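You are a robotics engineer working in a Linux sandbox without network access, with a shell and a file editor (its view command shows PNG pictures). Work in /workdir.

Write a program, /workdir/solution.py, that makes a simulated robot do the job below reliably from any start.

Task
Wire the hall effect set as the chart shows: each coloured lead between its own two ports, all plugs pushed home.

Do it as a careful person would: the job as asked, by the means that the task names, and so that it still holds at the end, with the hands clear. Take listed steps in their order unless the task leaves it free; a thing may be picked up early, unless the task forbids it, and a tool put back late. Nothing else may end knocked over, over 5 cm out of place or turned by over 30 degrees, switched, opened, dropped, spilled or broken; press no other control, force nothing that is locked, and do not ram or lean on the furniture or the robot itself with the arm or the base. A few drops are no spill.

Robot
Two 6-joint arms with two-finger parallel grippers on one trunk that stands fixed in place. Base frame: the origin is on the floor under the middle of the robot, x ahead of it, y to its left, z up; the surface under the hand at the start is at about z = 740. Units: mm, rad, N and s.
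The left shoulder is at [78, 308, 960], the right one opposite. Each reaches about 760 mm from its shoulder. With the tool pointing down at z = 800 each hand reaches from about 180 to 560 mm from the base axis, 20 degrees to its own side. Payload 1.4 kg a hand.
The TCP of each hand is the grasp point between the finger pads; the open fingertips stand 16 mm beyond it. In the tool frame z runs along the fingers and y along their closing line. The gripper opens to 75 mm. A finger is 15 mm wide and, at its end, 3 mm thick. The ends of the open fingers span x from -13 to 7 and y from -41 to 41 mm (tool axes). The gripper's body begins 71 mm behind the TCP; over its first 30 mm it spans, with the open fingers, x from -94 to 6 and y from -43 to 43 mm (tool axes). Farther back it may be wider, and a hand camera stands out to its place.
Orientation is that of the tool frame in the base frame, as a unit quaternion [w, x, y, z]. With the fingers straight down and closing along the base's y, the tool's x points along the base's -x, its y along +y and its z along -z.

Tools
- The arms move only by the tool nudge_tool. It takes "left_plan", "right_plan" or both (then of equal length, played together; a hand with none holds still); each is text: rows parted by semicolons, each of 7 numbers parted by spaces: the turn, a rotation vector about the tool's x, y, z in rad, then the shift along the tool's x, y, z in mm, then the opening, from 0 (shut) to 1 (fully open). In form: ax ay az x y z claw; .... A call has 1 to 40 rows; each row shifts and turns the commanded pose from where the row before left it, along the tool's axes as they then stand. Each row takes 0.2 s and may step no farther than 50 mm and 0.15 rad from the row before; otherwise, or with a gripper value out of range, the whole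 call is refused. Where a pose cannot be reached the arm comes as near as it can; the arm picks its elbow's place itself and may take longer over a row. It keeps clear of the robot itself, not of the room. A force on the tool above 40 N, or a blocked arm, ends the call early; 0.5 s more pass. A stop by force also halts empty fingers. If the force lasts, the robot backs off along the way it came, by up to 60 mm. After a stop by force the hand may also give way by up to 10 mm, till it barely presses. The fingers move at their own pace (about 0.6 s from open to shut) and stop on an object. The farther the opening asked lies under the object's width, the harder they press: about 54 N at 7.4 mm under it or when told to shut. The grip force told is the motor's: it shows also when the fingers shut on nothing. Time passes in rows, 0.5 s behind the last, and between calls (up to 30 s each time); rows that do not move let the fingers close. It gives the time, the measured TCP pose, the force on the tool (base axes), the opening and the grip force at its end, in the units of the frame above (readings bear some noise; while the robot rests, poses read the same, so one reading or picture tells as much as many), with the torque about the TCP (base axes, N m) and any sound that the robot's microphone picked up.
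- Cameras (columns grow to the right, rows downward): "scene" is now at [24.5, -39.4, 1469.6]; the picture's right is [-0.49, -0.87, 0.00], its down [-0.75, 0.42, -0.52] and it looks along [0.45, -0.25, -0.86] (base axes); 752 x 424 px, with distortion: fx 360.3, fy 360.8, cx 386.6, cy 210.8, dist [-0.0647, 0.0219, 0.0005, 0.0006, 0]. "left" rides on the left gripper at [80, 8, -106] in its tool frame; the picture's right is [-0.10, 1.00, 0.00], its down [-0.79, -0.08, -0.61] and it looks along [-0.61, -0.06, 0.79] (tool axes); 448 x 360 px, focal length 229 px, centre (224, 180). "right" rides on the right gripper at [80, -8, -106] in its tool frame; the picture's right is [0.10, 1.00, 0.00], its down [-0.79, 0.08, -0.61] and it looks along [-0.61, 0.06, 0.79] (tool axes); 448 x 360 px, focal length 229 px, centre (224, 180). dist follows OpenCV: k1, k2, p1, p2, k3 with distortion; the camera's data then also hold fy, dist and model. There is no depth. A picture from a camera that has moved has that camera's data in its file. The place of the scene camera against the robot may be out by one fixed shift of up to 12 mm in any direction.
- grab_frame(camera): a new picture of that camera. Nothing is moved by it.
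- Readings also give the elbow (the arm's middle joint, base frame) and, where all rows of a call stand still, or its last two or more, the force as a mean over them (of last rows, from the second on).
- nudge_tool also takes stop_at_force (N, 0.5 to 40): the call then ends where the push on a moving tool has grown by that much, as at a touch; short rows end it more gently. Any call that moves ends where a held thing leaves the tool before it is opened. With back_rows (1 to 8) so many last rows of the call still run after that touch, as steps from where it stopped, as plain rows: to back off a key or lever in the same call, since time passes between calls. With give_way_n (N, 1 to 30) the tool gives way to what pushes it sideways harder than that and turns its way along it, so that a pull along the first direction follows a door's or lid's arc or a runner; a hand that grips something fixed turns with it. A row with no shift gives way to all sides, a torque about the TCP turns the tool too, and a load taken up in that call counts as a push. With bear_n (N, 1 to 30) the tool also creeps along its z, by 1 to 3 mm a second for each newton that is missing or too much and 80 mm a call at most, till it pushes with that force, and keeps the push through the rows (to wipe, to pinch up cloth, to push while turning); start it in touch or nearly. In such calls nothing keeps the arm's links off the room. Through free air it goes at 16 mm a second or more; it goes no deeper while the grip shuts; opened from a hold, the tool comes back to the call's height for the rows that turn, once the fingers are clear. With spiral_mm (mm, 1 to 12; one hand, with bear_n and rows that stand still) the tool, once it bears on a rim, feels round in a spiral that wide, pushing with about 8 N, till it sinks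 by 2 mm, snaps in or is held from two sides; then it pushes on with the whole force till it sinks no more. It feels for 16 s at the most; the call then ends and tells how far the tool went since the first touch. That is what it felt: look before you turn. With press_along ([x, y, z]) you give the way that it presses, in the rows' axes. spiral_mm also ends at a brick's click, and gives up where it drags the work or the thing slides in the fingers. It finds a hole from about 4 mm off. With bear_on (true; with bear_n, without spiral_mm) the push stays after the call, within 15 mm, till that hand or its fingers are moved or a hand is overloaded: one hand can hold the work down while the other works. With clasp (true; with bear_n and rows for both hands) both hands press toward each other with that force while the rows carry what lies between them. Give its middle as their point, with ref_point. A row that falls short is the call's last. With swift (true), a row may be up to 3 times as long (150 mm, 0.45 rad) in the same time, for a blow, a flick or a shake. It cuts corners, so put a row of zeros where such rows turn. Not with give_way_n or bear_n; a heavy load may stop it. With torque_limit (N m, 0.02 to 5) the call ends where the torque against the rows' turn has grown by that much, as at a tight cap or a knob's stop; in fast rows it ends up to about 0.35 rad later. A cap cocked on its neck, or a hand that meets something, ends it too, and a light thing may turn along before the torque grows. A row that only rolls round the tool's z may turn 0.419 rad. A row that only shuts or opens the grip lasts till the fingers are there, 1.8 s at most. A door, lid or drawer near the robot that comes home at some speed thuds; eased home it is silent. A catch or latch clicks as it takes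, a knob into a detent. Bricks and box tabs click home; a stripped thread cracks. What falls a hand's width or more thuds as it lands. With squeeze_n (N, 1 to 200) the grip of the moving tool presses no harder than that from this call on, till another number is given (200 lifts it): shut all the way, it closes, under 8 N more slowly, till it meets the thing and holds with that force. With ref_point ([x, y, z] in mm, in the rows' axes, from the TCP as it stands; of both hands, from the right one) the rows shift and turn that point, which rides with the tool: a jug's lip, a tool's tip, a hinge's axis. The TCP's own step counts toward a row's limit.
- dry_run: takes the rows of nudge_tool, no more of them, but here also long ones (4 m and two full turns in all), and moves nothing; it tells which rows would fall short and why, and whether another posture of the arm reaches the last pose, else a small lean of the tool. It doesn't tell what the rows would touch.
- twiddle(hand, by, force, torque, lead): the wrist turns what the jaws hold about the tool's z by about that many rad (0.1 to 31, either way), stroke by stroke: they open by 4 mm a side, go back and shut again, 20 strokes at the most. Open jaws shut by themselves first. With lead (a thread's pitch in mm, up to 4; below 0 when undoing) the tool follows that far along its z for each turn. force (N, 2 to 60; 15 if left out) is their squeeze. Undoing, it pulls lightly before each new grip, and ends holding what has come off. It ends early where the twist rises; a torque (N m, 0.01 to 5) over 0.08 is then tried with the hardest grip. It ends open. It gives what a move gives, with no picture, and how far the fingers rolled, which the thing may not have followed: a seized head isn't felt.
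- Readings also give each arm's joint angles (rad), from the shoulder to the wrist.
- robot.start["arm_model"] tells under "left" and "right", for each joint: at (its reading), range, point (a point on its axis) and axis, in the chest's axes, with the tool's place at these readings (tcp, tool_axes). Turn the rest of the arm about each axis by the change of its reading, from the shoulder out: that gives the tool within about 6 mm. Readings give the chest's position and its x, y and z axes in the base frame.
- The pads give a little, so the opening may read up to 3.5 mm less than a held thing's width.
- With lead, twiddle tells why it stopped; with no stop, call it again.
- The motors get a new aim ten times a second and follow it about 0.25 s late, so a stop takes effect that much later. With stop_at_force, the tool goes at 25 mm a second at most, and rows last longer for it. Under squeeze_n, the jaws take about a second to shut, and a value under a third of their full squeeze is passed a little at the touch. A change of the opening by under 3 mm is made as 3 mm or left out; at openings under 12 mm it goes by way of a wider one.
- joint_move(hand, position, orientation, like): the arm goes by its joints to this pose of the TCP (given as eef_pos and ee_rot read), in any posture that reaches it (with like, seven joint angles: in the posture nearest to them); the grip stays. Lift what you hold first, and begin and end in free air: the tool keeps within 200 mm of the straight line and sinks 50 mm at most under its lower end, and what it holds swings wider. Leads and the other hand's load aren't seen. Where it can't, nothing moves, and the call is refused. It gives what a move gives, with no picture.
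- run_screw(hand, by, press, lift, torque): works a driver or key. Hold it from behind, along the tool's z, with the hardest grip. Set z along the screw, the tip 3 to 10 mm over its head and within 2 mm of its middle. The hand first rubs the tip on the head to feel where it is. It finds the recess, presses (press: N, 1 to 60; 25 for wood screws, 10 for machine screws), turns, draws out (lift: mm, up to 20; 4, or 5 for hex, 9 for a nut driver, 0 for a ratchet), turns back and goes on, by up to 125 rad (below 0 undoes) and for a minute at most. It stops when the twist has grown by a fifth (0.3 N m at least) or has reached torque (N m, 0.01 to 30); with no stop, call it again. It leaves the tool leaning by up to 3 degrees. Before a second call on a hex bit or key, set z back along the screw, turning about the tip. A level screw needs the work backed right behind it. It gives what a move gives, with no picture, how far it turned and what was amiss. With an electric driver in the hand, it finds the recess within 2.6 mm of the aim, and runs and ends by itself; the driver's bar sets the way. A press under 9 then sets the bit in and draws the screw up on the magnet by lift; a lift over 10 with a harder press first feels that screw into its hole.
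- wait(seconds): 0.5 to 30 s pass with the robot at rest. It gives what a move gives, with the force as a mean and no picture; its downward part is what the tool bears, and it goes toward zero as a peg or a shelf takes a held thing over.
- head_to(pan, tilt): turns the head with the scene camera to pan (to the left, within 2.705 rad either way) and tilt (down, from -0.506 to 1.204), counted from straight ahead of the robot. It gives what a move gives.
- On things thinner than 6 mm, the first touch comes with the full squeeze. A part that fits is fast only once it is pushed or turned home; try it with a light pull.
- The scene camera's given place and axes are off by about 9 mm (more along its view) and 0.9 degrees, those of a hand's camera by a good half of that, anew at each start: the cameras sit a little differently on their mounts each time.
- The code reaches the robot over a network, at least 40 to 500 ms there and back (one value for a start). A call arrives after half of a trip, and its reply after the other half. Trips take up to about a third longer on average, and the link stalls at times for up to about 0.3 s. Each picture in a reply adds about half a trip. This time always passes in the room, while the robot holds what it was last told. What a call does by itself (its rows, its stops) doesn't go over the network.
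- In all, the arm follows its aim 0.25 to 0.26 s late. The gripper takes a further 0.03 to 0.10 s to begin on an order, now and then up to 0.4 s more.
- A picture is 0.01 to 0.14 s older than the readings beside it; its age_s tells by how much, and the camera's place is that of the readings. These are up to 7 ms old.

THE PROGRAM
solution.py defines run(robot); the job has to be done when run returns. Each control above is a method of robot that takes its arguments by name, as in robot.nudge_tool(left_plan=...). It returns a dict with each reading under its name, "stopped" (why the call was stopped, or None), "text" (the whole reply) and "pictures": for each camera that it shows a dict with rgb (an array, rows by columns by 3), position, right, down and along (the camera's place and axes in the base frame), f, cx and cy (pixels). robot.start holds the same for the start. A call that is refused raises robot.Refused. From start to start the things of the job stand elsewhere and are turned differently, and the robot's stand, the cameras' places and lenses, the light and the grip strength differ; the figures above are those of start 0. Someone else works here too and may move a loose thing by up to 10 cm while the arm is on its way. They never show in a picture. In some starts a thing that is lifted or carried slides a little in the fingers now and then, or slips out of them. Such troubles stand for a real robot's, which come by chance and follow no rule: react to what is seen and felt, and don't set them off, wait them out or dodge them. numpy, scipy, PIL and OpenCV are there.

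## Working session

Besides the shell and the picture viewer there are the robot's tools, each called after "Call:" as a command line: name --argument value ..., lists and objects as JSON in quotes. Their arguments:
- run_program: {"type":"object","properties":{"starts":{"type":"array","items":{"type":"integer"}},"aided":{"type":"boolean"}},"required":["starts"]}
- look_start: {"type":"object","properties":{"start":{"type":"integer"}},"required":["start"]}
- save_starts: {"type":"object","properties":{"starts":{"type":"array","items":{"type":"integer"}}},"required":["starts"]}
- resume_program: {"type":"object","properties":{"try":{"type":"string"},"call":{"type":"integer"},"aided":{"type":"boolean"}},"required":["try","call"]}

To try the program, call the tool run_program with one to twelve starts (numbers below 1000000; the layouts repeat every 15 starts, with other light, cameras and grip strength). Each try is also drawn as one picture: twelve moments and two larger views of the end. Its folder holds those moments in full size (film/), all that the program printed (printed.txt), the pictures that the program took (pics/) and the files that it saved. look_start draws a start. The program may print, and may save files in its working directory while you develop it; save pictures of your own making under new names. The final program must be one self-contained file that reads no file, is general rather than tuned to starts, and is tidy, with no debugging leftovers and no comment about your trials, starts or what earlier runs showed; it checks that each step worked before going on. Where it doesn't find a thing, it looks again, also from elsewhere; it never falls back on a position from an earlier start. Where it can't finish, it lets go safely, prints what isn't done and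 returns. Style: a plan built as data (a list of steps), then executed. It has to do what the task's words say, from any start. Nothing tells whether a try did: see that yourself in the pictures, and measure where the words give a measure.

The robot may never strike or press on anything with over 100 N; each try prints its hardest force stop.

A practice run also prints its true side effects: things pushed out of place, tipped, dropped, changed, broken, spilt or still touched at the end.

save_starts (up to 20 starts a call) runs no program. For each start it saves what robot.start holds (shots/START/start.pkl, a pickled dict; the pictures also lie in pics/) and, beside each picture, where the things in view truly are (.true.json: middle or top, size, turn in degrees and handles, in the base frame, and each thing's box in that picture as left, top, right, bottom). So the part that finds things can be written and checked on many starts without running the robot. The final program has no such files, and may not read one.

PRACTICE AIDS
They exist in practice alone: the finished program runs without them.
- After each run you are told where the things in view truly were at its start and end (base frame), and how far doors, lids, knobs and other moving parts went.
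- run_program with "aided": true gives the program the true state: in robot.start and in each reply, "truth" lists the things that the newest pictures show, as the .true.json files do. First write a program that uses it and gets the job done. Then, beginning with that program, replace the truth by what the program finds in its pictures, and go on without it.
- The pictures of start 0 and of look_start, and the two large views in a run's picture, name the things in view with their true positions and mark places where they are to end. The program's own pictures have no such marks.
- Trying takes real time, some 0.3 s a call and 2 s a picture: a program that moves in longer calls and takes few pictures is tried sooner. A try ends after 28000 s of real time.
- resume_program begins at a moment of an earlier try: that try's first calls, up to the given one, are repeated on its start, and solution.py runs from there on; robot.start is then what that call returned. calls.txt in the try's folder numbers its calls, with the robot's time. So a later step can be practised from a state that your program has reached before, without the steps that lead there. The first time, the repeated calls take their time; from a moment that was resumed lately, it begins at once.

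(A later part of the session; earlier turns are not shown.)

Call:
run_program --starts '[196,197,198,199,200,201,202,203,204,205,206,207]'

```text
start 196: the program ran to its end; ended at 805 s after 479 calls; force stops 0; side effects: none; picture: runs/060_start196/film.png
truly, at the start (base frame, mm): blue lead middle [303.0, 270.0, 743.0]; blue plug middle [404.0, 339.0, 745.0], turned -76.0 degrees; blue plug middle [424.0, 256.0, 745.0], turned -76.0 degrees; red lead middle [293.0, 134.0, 743.0]; red plug middle [390.0, 207.0, 745.0], turned -74.0 degrees; red plug middle [414.0, 125.0, 745.0], turned -74.0 degrees; white lead middle [299.0, 14.0, 743.0]; white plug middle [415.0, 51.0, 745.0], turned -93.0 degrees; white plug middle [412.0, -34.0, 745.0], turned -93.0 degrees; black lead middle [253.0, -126.0, 743.0]; black plug middle [370.0, -88.0, 745.0], turned -92.0 degrees; black plug middle [366.0, -173.0, 745.0], turned -92.0 degrees; yellow lead middle [321.0, -278.0, 743.0]; yellow plug middle [438.0, -242.0, 745.0], turned -93.0 degrees; yellow plug middle [433.0, -327.0, 745.0], turned -93.0 degrees; green lead middle [328.0, -394.0, 743.0]
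truly, at the end (base frame, mm): blue lead middle [416.0, -233.0, 769.0]; blue plug middle [493.0, -128.0, 776.0], turned -90.0 degrees; blue plug middle [493.0, -305.0, 776.0], turned 89.0 degrees; red lead middle [386.0, 97.0, 758.0]; red plug middle [493.0, 185.0, 776.0], turned -90.0 degrees; red plug middle [493.0, 7.0, 776.0], turned -90.0 degrees; white lead middle [388.0, -253.0, 768.0]; white plug middle [493.0, -350.0, 776.0], turned -90.0 degrees; white plug middle [493.0, -173.0, 776.0], turned 90.0 degrees; black lead middle [392.0, 30.0, 759.0]; black plug middle [493.0, 140.0, 776.0], turned -90.0 degrees; black plug middle [493.0, -83.0, 776.0], turned -90.0 degrees; yellow lead middle [393.0, -149.0, 757.0]; yellow plug middle [493.0, -38.0, 776.0], turned -90.0 degrees; yellow plug middle [493.0, -260.0, 776.0], turned -90.0 degrees; green lead middle [414.0, 158.0, 770.0]

start 197: the program ran to its end; ended at 767 s after 452 calls; force stops 0; side effects: none; picture: runs/060_start197/film.png
truly, at the start (base frame, mm): blue lead middle [269.0, 215.0, 742.0]; blue plug middle [370.0, 283.0, 745.0], turned -77.0 degrees; blue plug middle [390.0, 200.0, 745.0], turned -77.0 degrees; red lead middle [337.0, 72.0, 743.0]; red plug middle [436.0, 144.0, 745.0], turned -72.0 degrees; red plug middle [459.0, 64.0, 745.0], turned -79.0 degrees; white lead middle [366.0, 59.0, 743.0]; white plug middle [481.0, 103.0, 745.0], turned -90.0 degrees; white plug middle [480.0, 17.0, 745.0], turned -85.0 degrees; black lead middle [385.0, -69.0, 743.0]; black plug middle [494.0, -15.0, 745.0], turned -84.0 degrees; black plug middle [503.0, -99.0, 745.0], turned -84.0 degrees; yellow lead middle [309.0, -154.0, 743.0]; yellow plug middle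 [431.0, -154.0, 745.0], turned -110.0 degrees; yellow plug middle [402.0, -233.0, 745.0], turned -110.0 degrees; green lead middle [321.0, -292.0, 743.0]
truly, at the end (base frame, mm): blue lead middle [503.0, -184.0, 776.0]; blue plug middle [543.0, -78.0, 776.0], turned -90.0 degrees; blue plug middle [543.0, -255.0, 776.0], turned -90.0 degrees; red lead middle [438.0, 152.0, 754.0]; red plug middle [543.0, 235.0, 776.0], turned -90.0 degrees; red plug middle [543.0, 57.0, 776.0], turned -90.0 degrees; white lead middle [439.0, -204.0, 767.0]; white plug middle [543.0, -300.0, 776.0], turned -90.0 degrees; white plug middle [543.0, -122.0, 776.0], turned 90.0 degrees; black lead middle [443.0, 77.0, 758.0]; black plug middle [543.0, 190.0, 776.0], turned -90.0 degrees; black plug middle [543.0, -33.0, 776.0], turned -90.0 degrees; yellow lead middle [443.0, -99.0, 758.0]; yellow plug middle [543.0, 12.0, 776.0], turned -90.0 degrees; yellow plug middle [543.0, -210.0, 776.0], turned -90.0 degrees; green lead middle [477.0, 207.0, 770.0]

start 198: the program ran to its end; ended at 879 s after 500 calls; force stops 1, the hardest at 40 N; side effects: none; picture: runs/060_start198/film.png
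truly, at the start (base frame, mm): blue lead middle [238.0, 185.0, 741.0]; blue plug middle [329.0, 267.0, 745.0], turned -68.0 degrees; blue plug middle [360.0, 189.0, 745.0], turned -68.0 degrees; red lead middle [347.0, 86.0, 743.0]; red plug middle [460.0, 133.0, 745.0], turned -88.0 degrees; red plug middle [463.0, 48.0, 745.0], turned -88.0 degrees; white lead middle [318.0, -42.0, 743.0]; white plug middle [436.0, 4.0, 745.0], turned -85.0 degrees; white plug middle [428.0, -80.0, 745.0], turned -87.0 degrees; black lead middle [357.0, -64.0, 743.0]; black plug middle [478.0, -45.0, 745.0], turned -102.0 degrees; black plug middle [459.0, -129.0, 745.0], turned -98.0 degrees; yellow lead middle [329.0, -241.0, 743.0]; yellow plug middle [440.0, -190.0, 745.0], turned -86.0 degrees; yellow plug middle [447.0, -275.0, 745.0], turned -86.0 degrees; green lead middle [337.0, -288.0, 743.0]
truly, at the end (base frame, mm): blue lead middle [436.0, -166.0, 757.0]; blue plug middle [543.0, -78.0, 776.0], turned -90.0 degrees; blue plug middle [543.0, -255.0, 776.0], turned -90.0 degrees; red lead middle [436.0, 146.0, 757.0]; red plug middle [543.0, 235.0, 776.0], turned -90.0 degrees; red plug middle [543.0, 57.0, 776.0], turned -90.0 degrees; white lead middle [436.0, -211.0, 758.0]; white plug middle [543.0, -123.0, 776.0], turned -90.0 degrees; white plug middle [543.0, -300.0, 776.0], turned -90.0 degrees; black lead middle [443.0, 80.0, 759.0]; black plug middle [543.0, 190.0, 776.0], turned -90.0 degrees; black plug middle [543.0, -33.0, 776.0], turned -90.0 degrees; yellow lead middle [443.0, -99.0, 758.0]; yellow plug middle [543.0, 12.0, 776.0], turned -90.0 degrees; yellow plug middle [543.0, -210.0, 776.0], turned -90.0 degrees; green lead middle [510.0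, 211.0, 779.0]

start 199: the program ran to its end; ended at 1115 s after 603 calls; force stops 0; side effects: none; picture: runs/060_start199/film.png
truly, at the start (base frame, mm): blue lead middle [286.0, 178.0, 743.0]; blue plug middle [386.0, 239.0, 745.0], turned -79.0 degrees; blue plug middle [413.0, 157.0, 745.0], turned -83.0 degrees; red lead middle [288.0, 158.0, 743.0]; red plug middle [407.0, 188.0, 745.0], turned -96.0 degrees; red plug middle [397.0, 104.0, 745.0], turned -97.0 degrees; white lead middle [302.0, -41.0, 743.0]; white plug middle [379.0, 54.0, 745.0], turned -59.0 degrees; white plug middle [422.0, -20.0, 745.0], turned -59.0 degrees; black lead middle [303.0, -154.0, 743.0]; black plug middle [411.0, -97.0, 745.0], turned -83.0 degrees; black plug middle [422.0, -182.0, 745.0], turned -84.0 degrees; yellow lead middle [254.0, -212.0, 744.0]; yellow plug middle [376.0, -225.0, 745.0], turned -115.0 degrees; yellow plug middle [338.0, -301.0, 745.0], turned -117.0 degrees; green lead middle [310.0, -406.0, 743.0]
truly, at the end (base frame, mm): blue lead middle [445.0, -255.0, 771.0]; blue plug middle [493.0, -128.0, 776.0], turned -90.0 degrees; blue plug middle [493.0, -305.0, 776.0], turned 90.0 degrees; red lead middle [387.0, 97.0, 756.0]; red plug middle [493.0, 185.0, 776.0], turned -90.0 degrees; red plug middle [493.0, 7.0, 776.0], turned -90.0 degrees; white lead middle [388.0, -255.0, 767.0]; white plug middle [493.0, -350.0, 776.0], turned -90.0 degrees; white plug middle [493.0, -173.0, 776.0], turned 90.0 degrees; black lead middle [393.0, 30.0, 757.0]; black plug middle [493.0, 140.0, 776.0], turned -90.0 degrees; black plug middle [493.0, -83.0, 776.0], turned -90.0 degrees; yellow lead middle [393.0, -148.0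, 758.0]; yellow plug middle [493.0, -37.0, 776.0], turned -91.0 degrees; yellow plug middle [493.0, -260.0, 776.0], turned -90.0 degrees; green lead middle [398.0, 162.0, 778.0]
blue lead: the blue plug at -142, 83, turned 60 lies too close to another cord
blue lead: the blue plug at -142, 83, turned 60 lies too close to another cord
green lead: the green plug at -178, 204, turned 90 lies too close to another cord
green lead: the green cord at -178, 141, turned 98 lies too close to another cord
green lead: the green plug at -105, 139, turned 71 lies too close to another cord
green lead: the green plug at -104, 140, turned 70 lies too close to another cord
white lead: the plug stands in port PROBE short of home

start 200: the program ran to its end; ended at 1119 s after 571 calls; force stops 1, the hardest at 40 N; side effects: none; picture: runs/060_start200/film.png
truly, at the start (base frame, mm): blue lead middle [289.0, 232.0, 743.0]; blue plug middle [400.0, 283.0, 745.0], turned -86.0 degrees; blue plug middle [406.0, 198.0, 745.0], turned -86.0 degrees; red lead middle [384.0, 87.0, 743.0]; red plug middle [494.0, 139.0, 745.0], turned -85.0 degrees; red plug middle [501.0, 54.0, 745.0], turned -85.0 degrees; white lead middle [329.0, -9.0, 743.0]; white plug middle [447.0, 21.0, 745.0], turned -96.0 degrees; white plug middle [438.0, -63.0, 745.0], turned -96.0 degrees; black lead middle [368.0, -184.0, 743.0]; black plug middle [487.0, -153.0, 745.0], turned -96.0 degrees; black plug middle [478.0, -239.0, 745.0], turned -96.0 degrees; yellow lead middle [283.0, -214.0, 743.0]; yellow plug middle [404.0, -196.0, 745.0], turned -102.0 degrees; yellow plug middle [386.0, -279.0, 745.0], turned -102.0 degrees; green lead middle [331.0, -481.0, 743.0]
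truly, at the end (base frame, mm): blue lead middle [439.0, -281.0, 772.0]; blue plug middle [543.0, -355.0, 776.0], turned 90.0 degrees; blue plug middle [543.0, -178.0, 776.0], turned -90.0 degrees; red lead middle [436.0, 47.0, 757.0]; red plug middle [543.0, 135.0, 776.0], turned -90.0 degrees; red plug middle [543.0, -43.0, 776.0], turned -90.0 degrees; white lead middle [442.0, -322.0, 763.0]; white plug middle [543.0, -400.0, 776.0], turned 90.0 degrees; white plug middle [543.0, -223.0, 776.0], turned -90.0 degrees; black lead middle [445.0, -16.0, 762.0]; black plug middle [543.0, -133.0, 776.0], turned -90.0 degrees; black plug middle [543.0, 90.0, 776.0], turned 90.0 degrees; yellow lead middle [443.0, -196.0, 759.0]; yellow plug middle [543.0, -88.0, 776.0], turned -90.0 degrees; yellow plug middle [543.0, -310.0, 776.0], turned -90.0 degrees; green lead middle [435.0, 91.0, 759.0]
green lead: the green plug at -219, 242, turned 70 cannot be taken as it lies
blue lead: the hand is held back by 41 mm
blue lead: the blue plug at -179, 236, turned 84 lies too close to another cord
blue lead: the blue cord at -181, 166, turned 85 lies too close to another cord
blue lead: the blue plug at -179, 236, turned 84 lies too close to another cord
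blue lead: the blue plug at -98, -96, turned -3 lies too close to another cord
blue lead: the blue plug at -98, -96, turned -1 lies too close to another cord

start 201: the program ran to its end; ended at 1044 s after 571 calls; force stops 1, the hardest at 40 N; side effects: none; picture: runs/060_start201/film.png
truly, at the start (base frame, mm): blue lead middle [305.0, 314.0, 741.0]; blue plug middle [425.0, 287.0, 745.0], turned -124.0 degrees; blue plug middle [379.0, 218.0, 745.0], turned -120.0 degrees; red lead middle [329.0, 182.0, 743.0]; red plug middle [451.0, 176.0, 745.0], turned -112.0 degrees; red plug middle [417.0, 98.0, 745.0], turned -113.0 degrees; white lead middle [322.0, 11.0, 743.0]; white plug middle [441.0, 38.0, 745.0], turned -97.0 degrees; white plug middle [430.0, -46.0, 745.0], turned -97.0 degrees; black lead middle [316.0, -164.0, 743.0]; black plug middle [432.0, -124.0, 745.0], turned -91.0 degrees; black plug middle [430.0, -209.0, 745.0], turned -91.0 degrees; yellow lead middle [273.0, -330.0, 743.0]; yellow plug middle [390.0, -293.0, 745.0], turned -93.0 degrees; yellow plug middle [386.0, -378.0, 745.0], turned -93.0 degrees; green lead middle [363.0, -535.0, 743.0]
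truly, at the end (base frame, mm): blue lead middle [398.0, -292.0, 769.0]; blue plug middle [493.0, -355.0, 776.0], turned 90.0 degrees; blue plug middle [493.0, -178.0, 776.0], turned -90.0 degrees; red lead middle [387.0, 47.0, 756.0]; red plug middle [493.0, 135.0, 776.0], turned -90.0 degrees; red plug middle [493.0, -43.0, 776.0], turned -90.0 degrees; white lead middle [386.0, -311.0, 757.0]; white plug middle [493.0, -223.0, 776.0], turned -90.0 degrees; white plug middle [493.0, -400.0, 776.0], turned -90.0 degrees; black lead middle [393.0, -24.0, 759.0]; black plug middle [493.0, 90.0, 776.0], turned -90.0 degrees; black plug middle [493.0, -133.0, 776.0], turned -90.0 degrees; yellow lead middle [393.0, -198.0, 757.0]; yellow plug middle [493.0, -88.0, 776.0], turned -90.0 degrees; yellow plug middle [493.0, -310.0, 776.0], turned -90.0 degrees; green lead middle [388.0, 100.0, 767.0]
black lead: the black plug at -75, -9, turned -22 cannot be taken as it lies
black lead: the black plug at -74, -9, turned -22 cannot be taken as it lies
blue lead: the blue plug at -141, 123, turned 21 lies too close to another cord
blue lead: the blue plug at -140, 123, turned 19 lies too close to another cord
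green lead: the green plug at -131, 167, turned 57 lies too close to another cord
green lead: the green plug at -129, 168, turned 57 lies too close to another cord
green lead: the green cord at -167, 97, turned 66 lies too close to another cord
green lead: the green plug at -152, 133, turned -120 is not there

start 202: the program ran to its end; ended at 1062 s after 570 calls; force stops 0; side effects: none; picture: runs/060_start202/film.png
truly, at the start (base frame, mm): blue lead middle [279.0, 204.0, 742.0]; blue plug middle [399.0, 251.0, 745.0], turned -81.0 degrees; blue plug middle [388.0, 168.0, 745.0], turned -89.0 degrees; red lead middle [281.0, 96.0, 743.0]; red plug middle [398.0, 115.0, 745.0], turned -101.0 degrees; red plug middle [389.0, 35.0, 745.0], turned -101.0 degrees; white lead middle [327.0, -113.0, 743.0]; white plug middle [400.0, -14.0, 745.0], turned -58.0 degrees; white plug middle [446.0, -88.0, 745.0], turned -57.0 degrees; black lead middle [316.0, -195.0, 743.0]; black plug middle [430.0, -159.0, 745.0], turned -94.0 degrees; black plug middle [430.0, -235.0, 745.0], turned -90.0 degrees; yellow lead middle [387.0, -378.0, 743.0]; yellow plug middle [461.0, -281.0, 745.0], turned -58.0 degrees; yellow plug middle [507.0, -353.0, 745.0], turned -58.0 degrees; green lead middle [382.0, -553.0, 743.0]
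truly, at the end (base frame, mm): blue lead middle [439.0, -261.0, 766.0]; blue plug middle [543.0, -355.0, 776.0], turned -90.0 degrees; blue plug middle [543.0, -178.0, 776.0], turned 91.0 degrees; red lead middle [436.0, 47.0, 757.0]; red plug middle [543.0, 135.0, 776.0], turned -90.0 degrees; red plug middle [543.0, -43.0, 776.0], turned -90.0 degrees; white lead middle [488.0, -327.0, 756.0]; white plug middle [543.0, -223.0, 776.0], turned -90.0 degrees; white plug middle [543.0, -400.0, 776.0], turned 89.0 degrees; black lead middle [443.0, -22.0, 759.0]; black plug middle [543.0, -133.0, 776.0], turned 90.0 degrees; black plug middle [543.0, 90.0, 776.0], turned 90.0 degrees; yellow lead middle [443.0, -199.0, 757.0]; yellow plug middle [543.0, -88.0, 776.0], turned -90.0 degrees; yellow plug middle [543.0, -310.0, 776.0], turned -90.0 degrees; green lead middle [438.0, 98.0, 766.0]
white lead: the white plug at -149, -109, turned 25 lies too close to another cord
blue lead: the plug did not go into port 4 as it was held
blue lead: the blue plug at -163, -43, turned 71 lies too close to another cord
green lead: the green plug at -137, 229, turned 46 lies too close to another cord
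green lead: the green plug at -138, 229, turned 46 lies too close to another cord

start 203: the program ran to its end; ended at 877 s after 472 calls; force stops 1, the hardest at 40 N; side effects: none; picture: runs/060_start203/film.png
truly, at the start (base frame, mm): blue lead middle [336.0, 244.0, 744.0]; blue plug middle [427.0, 331.0, 745.0], turned -65.0 degrees; blue plug middle [455.0, 248.0, 746.0], turned -64.0 degrees; red lead middle [386.0, 180.0, 743.0]; red plug middle [508.0, 211.0, 745.0], turned -94.0 degrees; red plug middle [492.0, 128.0, 745.0], turned -95.0 degrees; white lead middle [354.0, 108.0, 743.0]; white plug middle [471.0, 74.0, 745.0], turned -125.0 degrees; white plug middle [422.0, 6.0, 745.0], turned -126.0 degrees; black lead middle [379.0, -113.0, 743.0]; black plug middle [492.0, -65.0, 745.0], turned -87.0 degrees; black plug middle [496.0, -150.0, 745.0], turned -87.0 degrees; yellow lead middle [261.0, -199.0, 743.0]; yellow plug middle [372.0, -146.0, 746.0], turned -86.0 degrees; yellow plug middle [378.0, -235.0, 745.0], turned -86.0 degrees; green lead middle [319.0, -302.0, 743.0]
truly, at the end (base frame, mm): blue lead middle [478.0, -257.0, 769.0]; blue plug middle [543.0, -128.0, 776.0], turned -90.0 degrees; blue plug middle [543.0, -305.0, 776.0], turned -90.0 degrees; red lead middle [436.0, 97.0, 757.0]; red plug middle [543.0, 185.0, 776.0], turned -90.0 degrees; red plug middle [543.0, 7.0, 776.0], turned -90.0 degrees; white lead middle [460.0, -252.0, 759.0]; white plug middle [543.0, -350.0, 776.0], turned -90.0 degrees; white plug middle [543.0, -173.0, 776.0], turned -90.0 degrees; black lead middle [447.0, 35.0, 765.0]; black plug middle [543.0, -83.0, 776.0], turned -90.0 degrees; black plug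 middle [543.0, 140.0, 776.0], turned 89.0 degrees; yellow lead middle [443.0, -148.0, 758.0]; yellow plug middle [543.0, -38.0, 776.0], turned -90.0 degrees; yellow plug middle [543.0, -260.0, 776.0], turned -90.0 degrees; green lead middle [437.0, 136.0, 758.0]
black lead: the black plug at -65, -90, turned 2 cannot be taken as it lies
yellow lead: the yellow plug at -67, -86, turned -36 is not there

start 204: the program ran to its end; ended at 741 s after 418 calls; force stops 0; side effects: none; picture: runs/060_start204/film.png
truly, at the start (base frame, mm): blue lead middle [322.0, 158.0, 743.0]; blue plug middle [443.0, 170.0, 745.0], turned -105.0 degrees; blue plug middle [422.0, 88.0, 745.0], turned -105.0 degrees; red lead middle [327.0, 26.0, 743.0]; red plug middle [445.0, 35.0, 745.0], turned -106.0 degrees; red plug middle [427.0, -51.0, 745.0], turned -108.0 degrees; white lead middle [374.0, -60.0, 743.0]; white plug middle [483.0, -8.0, 745.0], turned -90.0 degrees; white plug middle [492.0, -93.0, 745.0], turned -86.0 degrees; black lead middle [307.0, -151.0, 743.0]; black plug middle [428.0, -139.0, 745.0], turned -105.0 degrees; black plug middle [406.0, -222.0, 745.0], turned -105.0 degrees; yellow lead middle [259.0, -248.0, 743.0]; yellow plug middle [362.0, -181.0, 746.0], turned -77.0 degrees; yellow plug middle [380.0, -264.0, 745.0], turned -77.0 degrees; green lead middle [308.0, -372.0, 743.0]
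truly, at the end (base frame, mm): blue lead middle [438.0, -273.0, 765.0]; blue plug middle [543.0, -355.0, 776.0], turned 90.0 degrees; blue plug middle [543.0, -178.0, 776.0], turned -90.0 degrees; red lead middle [436.0, 45.0, 757.0]; red plug middle [543.0, 135.0, 776.0], turned -90.0 degrees; red plug middle [543.0, -43.0, 776.0], turned -90.0 degrees; white lead middle [438.0, -318.0, 766.0]; white plug middle [543.0, -400.0, 776.0], turned 90.0 degrees; white plug middle [543.0, -223.0, 776.0], turned -90.0 degrees; black lead middle [462.0, -18.0, 771.0]; black plug middle [543.0, -133.0, 776.0], turned -90.0 degrees; black plug middle [543.0, 90.0, 776.0], turned -89.0 degrees; yellow lead middle [445.0, -194.0, 767.0]; yellow plug middle [543.0, -310.0, 776.0], turned -90.0 degrees; yellow plug middle [543.0, -88.0, 776.0], turned 91.0 degrees; green lead middle [436.0, 91.0, 757.0]

start 205: the program ran to its end; ended at 809 s after 426 calls; force stops 0; side effects: none; picture: runs/060_start205/film.png
truly, at the start (base frame, mm): blue lead middle [351.0, 282.0, 743.0]; blue plug middle [472.0, 290.0, 745.0], turned -106.0 degrees; blue plug middle [448.0, 209.0, 745.0], turned -106.0 degrees; red lead middle [325.0, 125.0, 743.0]; red plug middle [438.0, 172.0, 745.0], turned -88.0 degrees; red plug middle [441.0, 87.0, 745.0], turned -88.0 degrees; white lead middle [250.0, -80.0, 743.0]; white plug middle [372.0, -83.0, 745.0], turned -113.0 degrees; white plug middle [340.0, -163.0, 745.0], turned -112.0 degrees; black lead middle [332.0, -53.0, 743.0]; black plug middle [447.0, -12.0, 745.0], turned -91.0 degrees; black plug middle [445.0, -97.0, 745.0], turned -90.0 degrees; yellow lead middle [276.0, -269.0, 743.0]; yellow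 plug middle [396.0, -292.0, 745.0], turned -121.0 degrees; yellow plug middle [351.0, -364.0, 745.0], turned -121.0 degrees; green lead middle [319.0, -498.0, 743.0]
truly, at the end (base frame, mm): blue lead middle [410.0, -277.0, 763.0]; blue plug middle [493.0, -355.0, 776.0], turned -90.0 degrees; blue plug middle [493.0, -178.0, 776.0], turned -90.0 degrees; red lead middle [387.0, 52.0, 757.0]; red plug middle [493.0, 135.0, 776.0], turned -90.0 degrees; red plug middle [493.0, -43.0, 776.0], turned -90.0 degrees; white lead middle [386.0, -309.0, 759.0]; white plug middle [493.0, -223.0, 776.0], turned -90.0 degrees; white plug middle [493.0, -400.0, 776.0], turned -90.0 degrees; black lead middle [394.0, -18.0, 762.0]; black plug middle [493.0, -133.0, 776.0], turned -90.0 degrees; black plug middle [493.0, 90.0, 776.0], turned 90.0 degrees; yellow lead middle [394.0, -200.0, 756.0]; yellow plug middle [493.0, -88.0, 776.0], turned -90.0 degrees; yellow plug middle [493.0, -310.0, 776.0], turned -90.0 degrees; green lead middle [386.0, 90.0, 758.0]

start 206: the program ran to its end; ended at 1752 s after 893 calls; force stops 1, the hardest at 40 N; side effects: none; picture: runs/060_start206/film.png
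truly, at the start (base frame, mm): blue lead middle [261.0, 218.0, 742.0]; blue plug middle [379.0, 248.0, 745.0], turned -96.0 degrees; blue plug middle [370.0, 164.0, 745.0], turned -96.0 degrees; red lead middle [378.0, 43.0, 743.0]; red plug middle [500.0, 43.0, 745.0], turned -110.0 degrees; red plug middle [470.0, -37.0, 745.0], turned -110.0 degrees; white lead middle [387.0, -146.0, 743.0]; white plug middle [494.0, -87.0, 745.0], turned -81.0 degrees; white plug middle [507.0, -171.0, 745.0], turned -81.0 degrees; black lead middle [311.0, -117.0, 744.0]; black plug middle [431.0, -140.0, 746.0], turned -122.0 degrees; black plug middle [387.0, -213.0, 746.0], turned -121.0 degrees; yellow lead middle [369.0, -258.0, 745.0]; yellow plug middle [486.0, -233.0, 745.0], turned -98.0 degrees; yellow plug middle [475.0, -317.0, 745.0], turned -98.0 degrees; green lead middle [252.0, -354.0, 742.0]
truly, at the end (base frame, mm): blue lead middle [438.0, -265.0, 761.0]; blue plug middle [543.0, -355.0, 776.0], turned 90.0 degrees; blue plug middle [543.0, -177.0, 776.0], turned 90.0 degrees; red lead middle [456.0, 78.0, 757.0]; red plug middle [543.0, 135.0, 776.0], turned -90.0 degrees; red plug middle [543.0, -43.0, 776.0], turned -90.0 degrees; white lead middle [436.0, -312.0, 757.0]; white plug middle [543.0, -223.0, 776.0], turned -90.0 degrees; white plug middle [543.0, -400.0, 776.0], turned -90.0 degrees; black lead middle [452.0, -23.0, 756.0]; black plug middle [543.0, -133.0, 776.0], turned 90.0 degrees; black plug middle [543.0, 90.0, 776.0], turned -90.0 degrees; yellow lead middle [444.0, -199.0, 757.0]; yellow plug middle [543.0, -88.0, 776.0], turned -90.0 degrees; yellow plug middle [543.0, -310.0, 776.0], turned -90.0 degrees; green lead middle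 [445.0, 102.0, 776.0]
black lead: the black plug at -74, -40, turned -42 is not there
black lead: the black plug at -68, 34, turned -36 cannot be taken as it lies
black lead: the black plug at -68, 34, turned -36 cannot be taken as it lies
green lead: the green plug at -173, 203, turned 85 lies too close to another cord
green lead: the green plug at -173, 203, turned 85 lies too close to another cord
green lead: the green cord at -171, 74, turned -83 lies too close to another cord
green lead: the plug did not go into port GUARD as it was held
green lead: the green plug at -122, 272, turned 43 lies too close to another cord
green lead: the green plug at -122, 273, turned 45 lies too close to another cord
green lead: the plug stands in port SHIELD short of home
green lead: the plug stands in port SHIELD short of home
green lead: the plug stands in port SHIELD short of home
green lead: the fingers found no plug in port SHIELD
green lead: the fingers found no plug in port SHIELD
green lead: the plug did not go into port SHIELD as it was held
blue lead: the plug did not go into port 4 as it was held
blue lead: the blue plug at -156, -4, turned 12 is not there

start 207: the program ran to its end; ended at 982 s after 530 calls; force stops 2, the hardest at 40 N; side effects: none; picture: runs/060_start207/film.png
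truly, at the start (base frame, mm): blue lead middle [327.0, 316.0, 743.0]; blue plug middle [442.0, 357.0, 745.0], turned -91.0 degrees; blue plug middle [441.0, 272.0, 745.0], turned -91.0 degrees; red lead middle [332.0, 159.0, 743.0]; red plug middle [427.0, 236.0, 745.0], turned -71.0 degrees; red plug middle [454.0, 156.0, 745.0], turned -71.0 degrees; white lead middle [300.0, -59.0, 743.0]; white plug middle [401.0, 10.0, 745.0], turned -76.0 degrees; white plug middle [422.0, -73.0, 745.0], turned -76.0 degrees; black lead middle [379.0, -73.0, 743.0]; black plug middle [492.0, -30.0, 745.0], turned -88.0 degrees; black plug middle [495.0, -114.0, 745.0], turned -91.0 degrees; yellow lead middle [329.0, -188.0, 743.0]; yellow plug middle [450.0, -179.0, 745.0], turned -106.0 degrees; yellow plug middle [427.0, -261.0, 745.0], turned -106.0 degrees; green lead middle [254.0, -276.0, 742.0]
truly, at the end (base frame, mm): blue lead middle [436.0, -166.0, 758.0]; blue plug middle [543.0, -78.0, 776.0], turned -90.0 degrees; blue plug middle [543.0, -255.0, 776.0], turned -90.0 degrees; red lead middle [438.0, 150.0, 754.0]; red plug middle [543.0, 235.0, 776.0], turned -90.0 degrees; red plug middle [543.0, 57.0, 776.0], turned -90.0 degrees; white lead middle [436.0, -211.0, 759.0]; white plug middle [543.0, -300.0, 776.0], turned 90.0 degrees; white plug middle [543.0, -123.0, 776.0], turned 90.0 degrees; black lead middle [444.0, 81.0, 757.0]; black plug middle [543.0, 190.0, 776.0], turned -90.0 degrees; black plug middle [543.0, -33.0, 776.0], turned -90.0 degrees; yellow lead middle [443.0, -101.0, 757.0]; yellow plug middle [543.0, 12.0, 776.0], turned -90.0 degrees; yellow plug middle [543.0, -210.0, 776.0], turned -90.0 degrees; green lead middle [476.0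, 201.0, 772.0]
black lead: the black plug at -67, -16, turned -29 cannot be taken as it lies
white lead: the plug stands in port PROBE short of home
```

```bash
cd /workdir && cat green.py && timeout 500 python3 green.py 060
```

```text
# green.py NNN : for each run the last left-hand inspection pictures of GUARD and SHIELD, and the end frame
import glob, sys, json, cv2, numpy as np
rows = []
for run in sorted(glob.glob('runs/%s_*' % sys.argv[1]), key=lambda r: int(r.split('start')[1])):
    pics = sorted(glob.glob(run + '/pics/*_left.json'), key=lambda p: int(p.split('/')[-1].split('_')[0]))
    insp = []
    for p in pics:
        j = json.load(open(p)); j = j.get('camera', j)
        if abs(j['right'][0]) > 0.8 and j['along'][2] < -0.3: insp.append((p, j['position'][1]))
    last = insp[-1][1]
    def widest(group):
        top = max(y for _, y in group[-3:]); return [p for p, y in group[-3:] if y > top - 6][-1]
    a, b = widest([e for e in insp if e[1] - last > 110]), widest([e for e in insp if abs(e[1] - last) < 60])
    tiles = []
    for p in (a, b):
        im = cv2.imread(p[:-4] + 'png'); im = (255 * (im / 255.) ** .6).astype(np.uint8)
        tiles.append(cv2.resize(im[0:170, 50:210], None, fx=1.3, fy=1.3, interpolation=cv2.INTER_CUBIC))
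    t = np.hstack(tiles); cv2.putText(t, run[5:], (2, 14), 0, .5, (0, 255, 255), 1); rows.append(t)
while len(rows) % 3: rows.append(rows[0] * 0)
cv2.imwrite('v/a.png', np.vstack([np.hstack(rows[k:k + 3]) for k in range(0, len(rows), 3)]))
```

View /workdir/v/a.png

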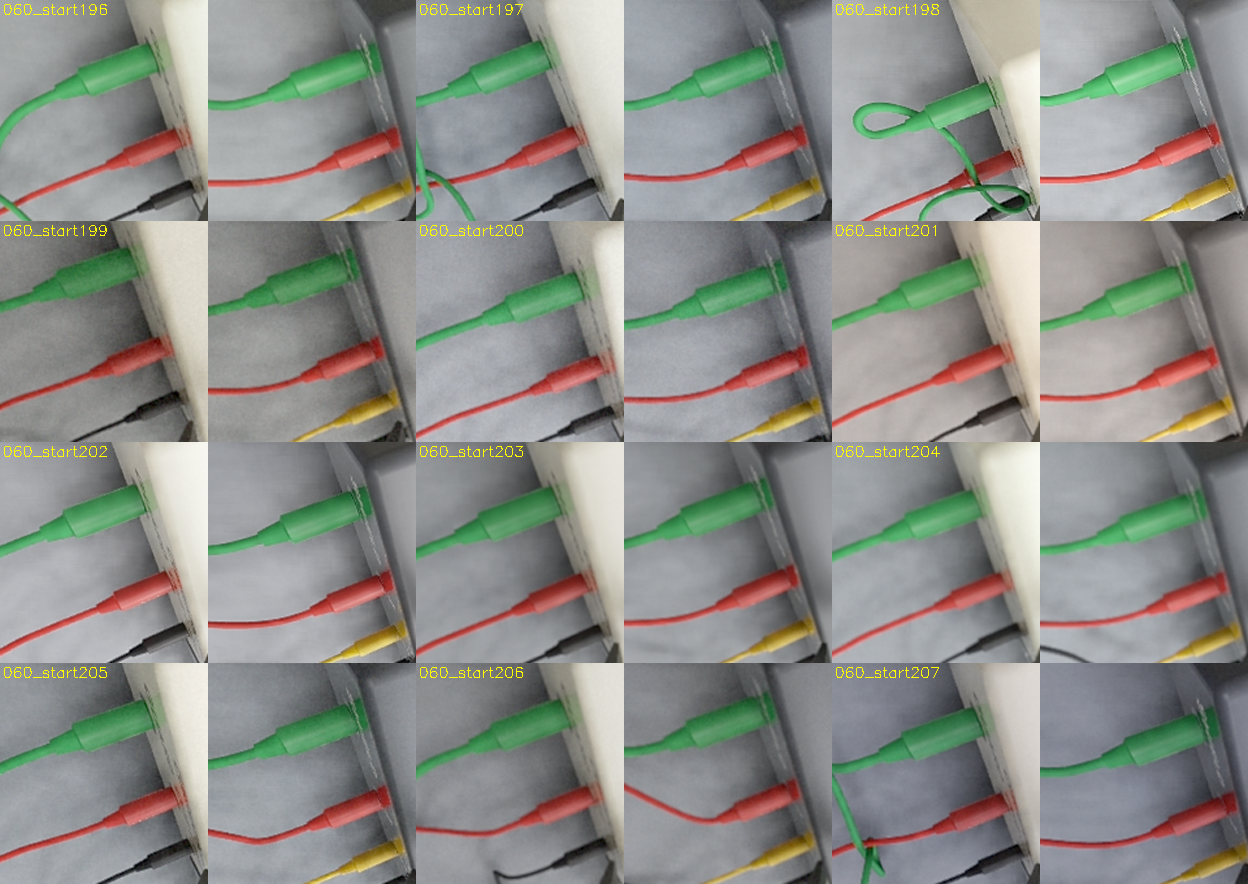

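```bash
cd /workdir && cmp solution.py keep/final_060.py && sed -n 270,720p src/g_job.py
```

```text
        lifters = [grip for grip in ranked if not grip.piece.lead and grip.cost < ranked[0].cost + 4]
        yield from ((grip, self.plan_lift(grip, ports)) for grip in distinct(lifters))
        yield from ((grip, [(self.insert, port)]) for grip, port in safe[:6])
        yield from ((grip, self.plan_shift(grip, ports)) for grip in ranked)

    def ways_for_second_end(self, grips, ports):
        """Grips for a lead with one plug home and what would follow, the best first."""
        direct = [grip for grip, _ in self.deliveries(grips, ports)]
        safe = [grip for grip in direct if grip.risk < SAFE_RISK]
        for grip in safe[:6] + sorted(grips, key=lambda grip: grip.cost - 1.5 * (grip in direct))[:16]:
            yield grip, [(self.insert, ports[0])] if grip in direct else self.plan_shift(grip, ports)

    def ways_to_stow(self, grips, ports, loops):
        """Grips for a loose lead with the actions that lay it outside these loops, the best first."""
        safe = [grip for grip in grips if grip.risk < SAFE_RISK and not grip.piece.lead]
        for grip in distinct(sorted(safe, key=lambda grip: grip.cost + 3 * (grip.arm.outward * haven(ports)[1] < 0))):
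            yield grip, self.plan_lift(grip, ports, loops)

    def next_actions(self, colour, loops=()):
        """What to do next for a lead, as a list of actions with their arguments; with loops, to stow it."""
        ports = self.open_ports(colour)
        for port in self.standing.intersection(ports):
            return [(self.reseat, port)]
        if len(ports) == 1 and self.setbacks[colour] >= PATIENCE:
            return [(self.start_over, sum(self.chart[colour]) - ports[0])]
        grips = self.grips(self.survey(colour))
        if len(ports) == 1:
            ways = self.ways_for_second_end(grips, ports)
        else:
            ways = self.ways_to_stow(grips, ports, loops) if loops else self.ways_for_first_end(grips, ports)
        for grip, actions in ways:
            if actions and grip.arm.can_move(grip.tool(120), grip.tool()):
                return [(self.pick, grip), *actions]
        raise Trouble("no hand can take it" if grips else "no part of it is seen within reach")

    # handling a lead

    def pick(self, grip):
        """Takes a lying plug or cord: looks at it from above, sets the fingertips on the table beside it, closes."""
        self.grip, self.held, self.inspected = grip, None, set()
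        arm, expected, daring = grip.arm, grip.piece, SAFE_RISK + 4 * self.failures(grip.piece)
        self.mishaps.append(expected)
        arm.opening = 25.0
        arm.move(grip.tool(120), grip.tool(50))
        view, hidden = arm.look(self.open_ports())
        shares = table_shares(view, 61, hidden)
        seen = expected.seen_in(view, shares[expected.colour])
        if seen is None:
            self.mishaps.append(expected)
            raise Trouble(f"the {expected} is not there")
        grip.piece = seen
        grip.risk = grip.avoid(view, shares, 2.0)
        if grip.risk > daring:
            raise Trouble(f"the {grip.piece} lies too close to another cord")
        if not grip.is_possible(self.filled):
            raise Trouble(f"the {grip.piece} cannot be taken as it lies")
        arm.opening = grip.opening
        forward = heading(grip.piece.yaw + math.pi * grip.backward)
        arm.move(shifted(grip.tool(32), -forward * 3), grip.tool(15), speed=120)
        self.touch_table(grip)
        touch, self.held = (arm.q, arm.taken_up), grip.held(arm.tool)
        arm.grip(0)
        width = arm.width
        if not expected.widths[0] < width < expected.widths[1]:
            arm.grip(grip.opening)
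            raise Trouble(f"the fingers closed to {width} mm on the {grip.piece}")
        arm.learn_table(*touch)
        arm.move(shifted(arm.tool, UP * 22), speed=100, rest=0)
        self.mishaps.pop()

    def touch_table(self, grip):
        self.arm.move(grip.tool(2), speed=50, rest=0)
        with contextlib.suppress(Trouble):
            self.arm.press([grip.tool()], -UP, 2.5, BETWEEN_TIPS)

    def is_holding(self):
        return self.held is not None and self.arm.opening == 0 and self.arm.width > self.grip.piece.widths[0] / 2

    def bring(self, *waypoints, speed, rest=1):
        """Moves what the hand holds, and checks that it is still there and that no cord holds the hand back."""
        self.arm.move(*waypoints, speed=speed, rest=rest)
        if not self.is_holding():
            raise Trouble(f"the {self.grip.piece.name} has left the fingers")
        short = np.linalg.norm(difference(self.arm.tool, waypoints[-1])[:3])
        if short > 14:
            raise Trouble(f"the hand is held back by {short:.0f} mm")

    def rising(self):
        """The waypoint, if one is needed, that takes the hand up over the other leads.

        A plug also goes backward and dips its pin, so that a cord which lies on the pin slides off.
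        """
        tool, options = self.arm.tool, ((25, 0.45), (25, 0), (0, 0))
        if tool[2, 3] >= CARRY_HEIGHT:
            return []
        for back, dip in options[2 if self.grip.piece.lead else self.grip.backward:]:
            up = tool @ self.held @ pose(-AHEAD * back, turn(LEFT * dip)) @ inverse(self.held)
            up[2, 3] = CARRY_HEIGHT
            if hand_is_clear(up, 11, []) and self.arm.can_move(up):
                return [up]
        return []

    def lift_out(self, path):
        """Lifts the held lead until it hangs free, then lays it down along a path."""
        self.bring(*self.rising(), *raising_path(self.arm, self.arm.tool), path[0], speed=170, rest=4)
        self.arm.move(*(tool for tool in path if self.arm.solve(tool) is not None), speed=150, rest=0)
        self.freed.add(self.grip.piece.colour)

    def draw_out(self, grip):
        """Lifts the held cord until its plug hangs free, and lets it down so that the plug lies ahead of the hand."""
        arm, cord = self.arm, grip.piece
        hanging = [shifted(arm.tool, UP * (cord.lead + 15)),
                   shifted(grip.tool(cord.lead + 35), heading(cord.yaw) * (cord.trail + 10))]
        hanging = [pose(tethered(tool[:3, 3], cord, self.anchors(cord.colour)), tool[:3, :3]) for tool in hanging]
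        hanging = [tool for tool in hanging if arm.solve(tool) is not None and hand_is_clear(tool, 0, self.filled)]
        self.bring(*(hanging or [grip.tool(CARRY_HEIGHT)]), speed=150, rest=3)
        self.bring(grip.tool(10), speed=110)
        self.release(grip)

    def set_down(self, grip):
        """Lays what the hand holds on the table."""
        self.bring(*self.rising(), grip.tool(CARRY_HEIGHT - 15), grip.tool(14), speed=170)
        self.touch_table(grip)
        self.release(grip)

    def release(self, grip):
        self.arm.grip(grip.opening)
        self.arm.move(grip.tool(35), speed=120, rest=0)
        self.laid.append(grip.piece.plug())

    def insert(self, port):
        """Brings the held plug to a port, feels for the hole and pushes it home; lays it down anew if that fails."""
        arm, taken, misses, bias = self.arm, self.held, [], np.zeros(2)
        reach = roll_for(arm, taken, port)
        if reach:
            self.approach(port, reach[0])
        for number in range(TRIES_FOR_PORT):
            reach = reach and self.look_at_plug(taken, 0.41 * (number > 1)) and roll_for(arm, self.held, port)
            if not reach:
                break
            roll, as_taken = reach[0], (arm.tool[:3, :3] @ (apply(self.held, PIN) - apply(taken, PIN)))[1:]
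            shift = likeliest_shift([(0.0, 1.0), (as_taken, 0.4 / (1 + np.sum(as_taken ** 2) / 16))],
                                    [self.pin_in(port, tool)[1:] for tool in misses])
            way = PIN_WAYS[self.jams.count(port) % len(PIN_WAYS)]
            way_in = [aimed(self.held, port, roll, depth, shift + bias + [0, over]) for depth, over in way]
            self.bring(*way_in, speed=70)
            self.standing.add(port)
            arm.move(aimed(self.held, port, roll, 3, shift + bias), speed=45, rest=0)
            tool, off = arm.tool, shift - self.pin_in(port)[1:]
            bias += 0.7 * np.clip(off, -5, 5) * (np.abs(off) > 1.2)
            arm.sounds.clear()
            met = self.shove(port, roll, 3)
            if met < 11 and self.sinks_in(port, roll, met):
                if self.seat(port, roll, (3,)):
                    return
                self.approach(port, roll)
            else:
                misses.append(tool)
                taken = felt_at(self.held, arm.mount, met) if 2.5 < abs(met + 0.5) < 8 else taken
                arm.relax()
                self.bring(shifted(arm.tool, -AHEAD * 18), aimed(self.held, port, roll, -27), speed=90)
                self.standing.remove(port)
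        self.lay_aside(port)
        raise Trouble(f"the plug did not go into port {PORT_NAMES[port]} as it was held")

    def regrip(self, port, gap):
        """Takes hold of the rear end of a plug that stands in a port, gap mm short of home; gives the hand's roll."""
        self.park()
        lying, options = Plug(self.colour_of(port), [-120, PORTS[port, 1], SLEEVE_RADIUS], 0), []
        for grip in (Grip(arm, lying, tilt) for arm in self.arms for tilt in (0.5, 0.6)):
            grip.along -= 6
            held = grip.held() @ pose(UP * 3)
            if reach := roll_for(grip.arm, held, port):
                options.append((grip.cost + reach[1], grip, held, reach[0]))
        if not options:
            raise Trouble(f"no hand reaches port {PORT_NAMES[port]}")
        _, self.grip, self.held, roll = min(options, key=lambda option: option[0])
        arm, around = self.arm, aimed(self.held, port, roll, PIN_DEPTH - gap)
        arm.opening = 23.0
        arm.move(shifted(around, [-30, 0, 90]), shifted(around, turn([roll, 0, 0]) @ [-8, 0, 32]))
        arm.move(around, speed=70)
        arm.grip(0)
        if arm.width < Plug.widths[0]:
            self.let_go(roll)
            if port not in self.gaps(TRIOS[port // 3]):
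                self.standing.discard(port)
                self.filled.discard(port)
            raise Trouble(f"the fingers found no plug in port {PORT_NAMES[port]}")
        arm.sounds.clear()
        return roll

    def reseat(self, port):
        """Grips anew a plug that stands in a port short of home, and pushes it home.

        One that jams is taken out and inserted the other way round the cord that it has pinched. If it jams again,
        it is laid down, and that cord's lead is unplugged to be wired later.
        """
        self.inspected = set()
        if self.seat(port, self.regrip(port, 5.0), PULLING_FORCES):
            return
        self.jams.append(port)
        if self.jams.count(port) % len(PIN_WAYS):
            self.insert(port)
        else:
            self.lay_aside(port)
            self.clear(port)

    def clear(self, port):
        """Unplugs the nearer end of the lead whose cord most likely lies across a port."""
        self.survey(self.colour_of(port))
        signs = self.seen.in_front_of(port)

        def unlikeliness(other):
            colour = self.colour_of(other)
            return abs(PORTS[other, 1] - PORTS[port, 1]) / 200 - signs[colour] + 0.6 * self.unplugged.count(colour)

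        suspects = self.filled.difference(self.chart[self.colour_of(port)])
        if suspects:
            other = min(suspects, key=unlikeliness)
            self.unplugged.append(self.colour_of(other))
            self.unplug(other)
            self.lay_aside(other)

    def start_over(self, port):
        """Unplugs a lead whose other end cannot be got in, and lifts it clear so that it untwists and lies anew."""
        colour = self.colour_of(port)
        self.setbacks[colour] = 0
        self.survey(colour)
        self.unplug(port)
        for action, argument in self.plan_lift(self.grip, self.chart[colour]) or [(self.lay_aside, port)]:
            action(argument)

    def unplug(self, port):
        self.inspected = set()
        roll = self.regrip(port, 1.5)
        self.filled.remove(port)
        self.standing.add(port)
        self.take_out(port, roll, PULLING_FORCES)

    def lay_aside(self, port):
        """Lays the held plug down where it can be taken to its port again."""
        self.set_down(next(self.settings_down(self.grip, port), self.grip))

    def press_again(self, port, gap):
        """Grips anew a plug that has snapped in, and pushes it the rest of the way."""
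        roll = self.regrip(port, gap + 1.5)
        for force in SEATING_FORCES[:3]:
            self.shove(port, roll, force, WIGGLE)
            if self.arm.was_stopped_by("force"):
                break
        self.bumped.discard(port)
        self.let_go(roll)

    def approach(self, port, roll):
        before = aimed(self.held, port, roll, -27)
        self.bring(*self.rising(), shifted(before, [-18, 0, 45]), before, speed=190)

    def look_at_plug(self, taken, least_fit):
        """Looks at the sockets and at how the plug sits in the fingers; false if it sits unclearly or has slid."""
        view, hidden = self.arm.look(self.open_ports(), empty=False)
        ground = np.median(view.rgb[table_mask(view, hidden)], axis=0)
        seen, fit = fit_held_plug(view.moved(self.arm.mount), ground, self.grip.piece.colour, taken)
        self.held = seen if fit > 0.26 else taken
        return self.arm.width > Plug.widths[0] and max(fit, 0) >= least_fit

    def pin_in(self, port, tool=None):
        """Where the tip of the held plug's pin is, or was at another pose of the tool, from the mouth of a port."""
        return apply((self.arm.tool if tool is None else tool) @ self.held, PIN) - PORTS[port]

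    def shove(self, port, roll, force, wiggle=None):
        """Pushes the held plug toward a port (below 0: pulls it), perhaps wiggling it; gives the pin's depth."""
        leans = [(0, 0)]
        if wiggle:
            leans += [*(wiggle * heading(angle)[:2] for angle in np.arange(9) * math.pi / 4), (0, 0)]
        (depth, *shift), way = self.pin_in(port), np.sign(force)
        tools = [aimed(self.held, port, roll, depth + 3 * way, shift, (dip - SAG * force, yaw)) for dip, yaw in leans]
        try:
            self.arm.press(tools, AHEAD * way, abs(force), apply(self.held, PIN))
        except Trouble:
            force = 3 * way
        if self.arm.was_stopped_by("force", "hand on"):
            self.bumped.add(port)
        return self.pin_in(port)[0] - GIVE * force

    def sinks_in(self, port, roll, met):
        """Whether the pin, which met something at that depth, gives way to a push, as it does only in the hole."""
        depth = self.shove(port, roll, 11)
        if 0.4 < depth - met < 2.5 and depth < 8:
            depth = self.shove(port, roll, 13, WIDE_WIGGLE)
        return depth - met > 2.5 or depth > 8 or self.arm.has_heard("snap")

    def seat(self, port, roll, pulls):
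        """Pushes a plug home and lets go of it (true) or, if it does not snap in, takes it out again (false)."""
        if not self.push_home(port, roll):
            self.take_out(port, roll, pulls)
            return False
        self.standing.remove(port)
        self.filled.add(port)
        self.let_go(roll)
        return True

    def take_out(self, port, roll, pulls):
        if not self.pull_out(port, roll, pulls):
            self.let_go(roll)
            raise Trouble(f"the plug stands in port {PORT_NAMES[port]} short of home")
        self.standing.remove(port)

    def push_home(self, port, roll):
        """Pushes harder and harder until the plug snaps in, and then once more; gives whether it did.

        It gives up where the hand is overloaded, or has lost its hold and goes on beyond home without a snap.
        """
        for force in SEATING_FORCES:
            depth = self.shove(port, roll, force, WIGGLE)
            if self.arm.has_heard("snap"):
                self.shove(port, roll, min(force, 22), WIGGLE)
                return True
            if depth > PIN_DEPTH + 6 or self.arm.was_stopped_by("force"):
                break
        return False

    def pull_out(self, port, roll, forces):
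        """Pulls harder and harder until the hand comes away; gives whether it did so with the plug."""
        self.arm.relax()
        start = self.pin_in(port)[0]
        for force in forces:
            if self.shove(port, roll, -force, WIGGLE) < start - 12:
                self.arm.relax()
                return self.is_holding()
        return False

    def let_go(self, roll):
        self.held = None
        self.arm.relax()
        self.arm.grip(23.0)
        self.arm.move(shifted(self.arm.tool, turn([roll, 0, 0]) @ [-14, 0, 32]), speed=100, rest=0)

    def recover(self):
        """Opens the fingers; what they hold, unless it sticks in a port, is first put back or else straight down."""
        taken = self.standing | self.filled
        if self.is_holding() and all(np.linalg.norm(self.pin_in(port) - AHEAD * 12) > 16 for port in taken):
            self.mishaps.append(self.grip.piece)
            with contextlib.suppress(Trouble):
                self.set_down(self.grip)
            below = self.grip.moved_to(self.grip.piece.at(self.arm.tool[:3, 3]))
            if self.is_holding() and below.is_possible(self.filled):
                with contextlib.suppress(Trouble):
                    self.set_down(below)
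        if self.grip and self.arm.opening == 0:
            self.arm.grip(22.0)

    # the steps of the plan

    def work_on(self, colour, loops=()):
        """Does the next thing for a lead; if that fails, says why and lets go safely."""
        self.tries += 1
        try:
            for action, argument in self.next_actions(colour, loops):
                action(argument)
        except Trouble as trouble:
            print(f"{colour} lead: {trouble}")
            self.setbacks[colour] += len(self.open_ports(colour)) == 1
            self.recover()

    def reorder(self, rank):
        """Sorts the leads from this rank on; gives those that are still to be wired, with their loose plugs."""
        waiting = [colour for colour in self.order[rank:] if self.open_ports(colour)]
        if not waiting:
            return []
        survey = Survey(next(self.scene_views())[0])
        plugs = {colour: survey.plugs(colour)[:len(self.open_ports(colour))] for colour in waiting}
        order = best_order(plugs, self.chart, self.wired)
        self.order[rank:] = [*order, *(colour for colour in self.order[rank:] if colour not in order)]
        return [(colour, plugs[colour]) for colour in order]

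    def choose_lead(self, rank):
        """Settles which lead comes next, and first stows any that would get trapped under the coming loops."""
        coming = []
        for colour, plugs in self.reorder(rank):
            may_move = not self.anchors(colour) and self.stowed.count(colour) < TRIES_TO_STOW
            if may_move and gets_trapped(plugs, self.loops, coming):
                self.stowed.append(colour)
                self.work_on(colour, coming)
                self.freed.discard(colour)
                return self.choose_lead(rank)
            coming.append(self.chart[colour])

    def wire(self, rank):
        """Works on a lead until both its plugs are home."""
        for _ in range(TRIES_FOR_LEAD):
            if self.open_ports(self.order[rank]) and self.tries < TRIES_IN_ALL:
                self.work_on(self.order[rank])

    def gaps(self, ports):
        """How far the plugs in neighbouring ports stand out beyond the deepest of them, where that is seen clearly."""
        arm = self.arms[int(PORTS[ports[0], 1] < 0)]
        seen = {port: [] for port in ports if port in self.filled | self.standing}
        self.park()
        way_in = [-60, 0, 40]
        for beyond in (72, 52, 62, 90):
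            tool = looking_along(arm, arm.outward * (np.abs(PORTS[ports, 1]).max() + beyond))
            if any(len(gaps) < 2 for gaps in seen.values()) and arm.can_move(shifted(tool, way_in), tool):
                arm.opening = 15.0
                arm.move(shifted(tool, way_in), tool)
                (view, _), way_in = arm.look([]), UP * 0
                outs = {port: out for port in seen if (out := standing_out(view, port)) is not None}
                deepest = [out for out in outs.values() if out < min(outs.values()) + 0.8]
                for port, out in outs.items():
                    seen[port].append(out - min(np.mean(deepest), 3.0))
        return {port: np.median(gaps) for port, gaps in seen.items() if gaps}

    def inspect(self, ports):
        """Looks whether the plugs in neighbouring ports are fully home, and pushes those in doubt once more."""
        if self.inspected.issuperset(ports):
            return
        gaps = self.gaps(ports)
        doubtful = [port for port in ports
                    if port in self.filled and (port in self.bumped or gaps.get(port, math.inf) > DOUBTFUL_GAP)]
        for port in doubtful:
            self.press_again(port, max(gaps.get(port, 2.0), 1.0))
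        for port, gap in (self.gaps(ports) if doubtful else gaps).items():
            if port in self.filled and gap > OPEN_GAP:
                print(f"The plug in port {PORT_NAMES[port]} stands {gap:.1f} mm short of home.")
                self.filled.remove(port)
                self.standing.add(port)
        self.inspected.update(ports)

    def report(self):
        if self.chart is None:
            print("Not done: no lead is wired.")
        for colour in COLOURS if self.chart else []:
            for port in self.open_ports(colour):
                print(f"Not done: the {colour} lead is not plugged into port {PORT_NAMES[port]}.")
```

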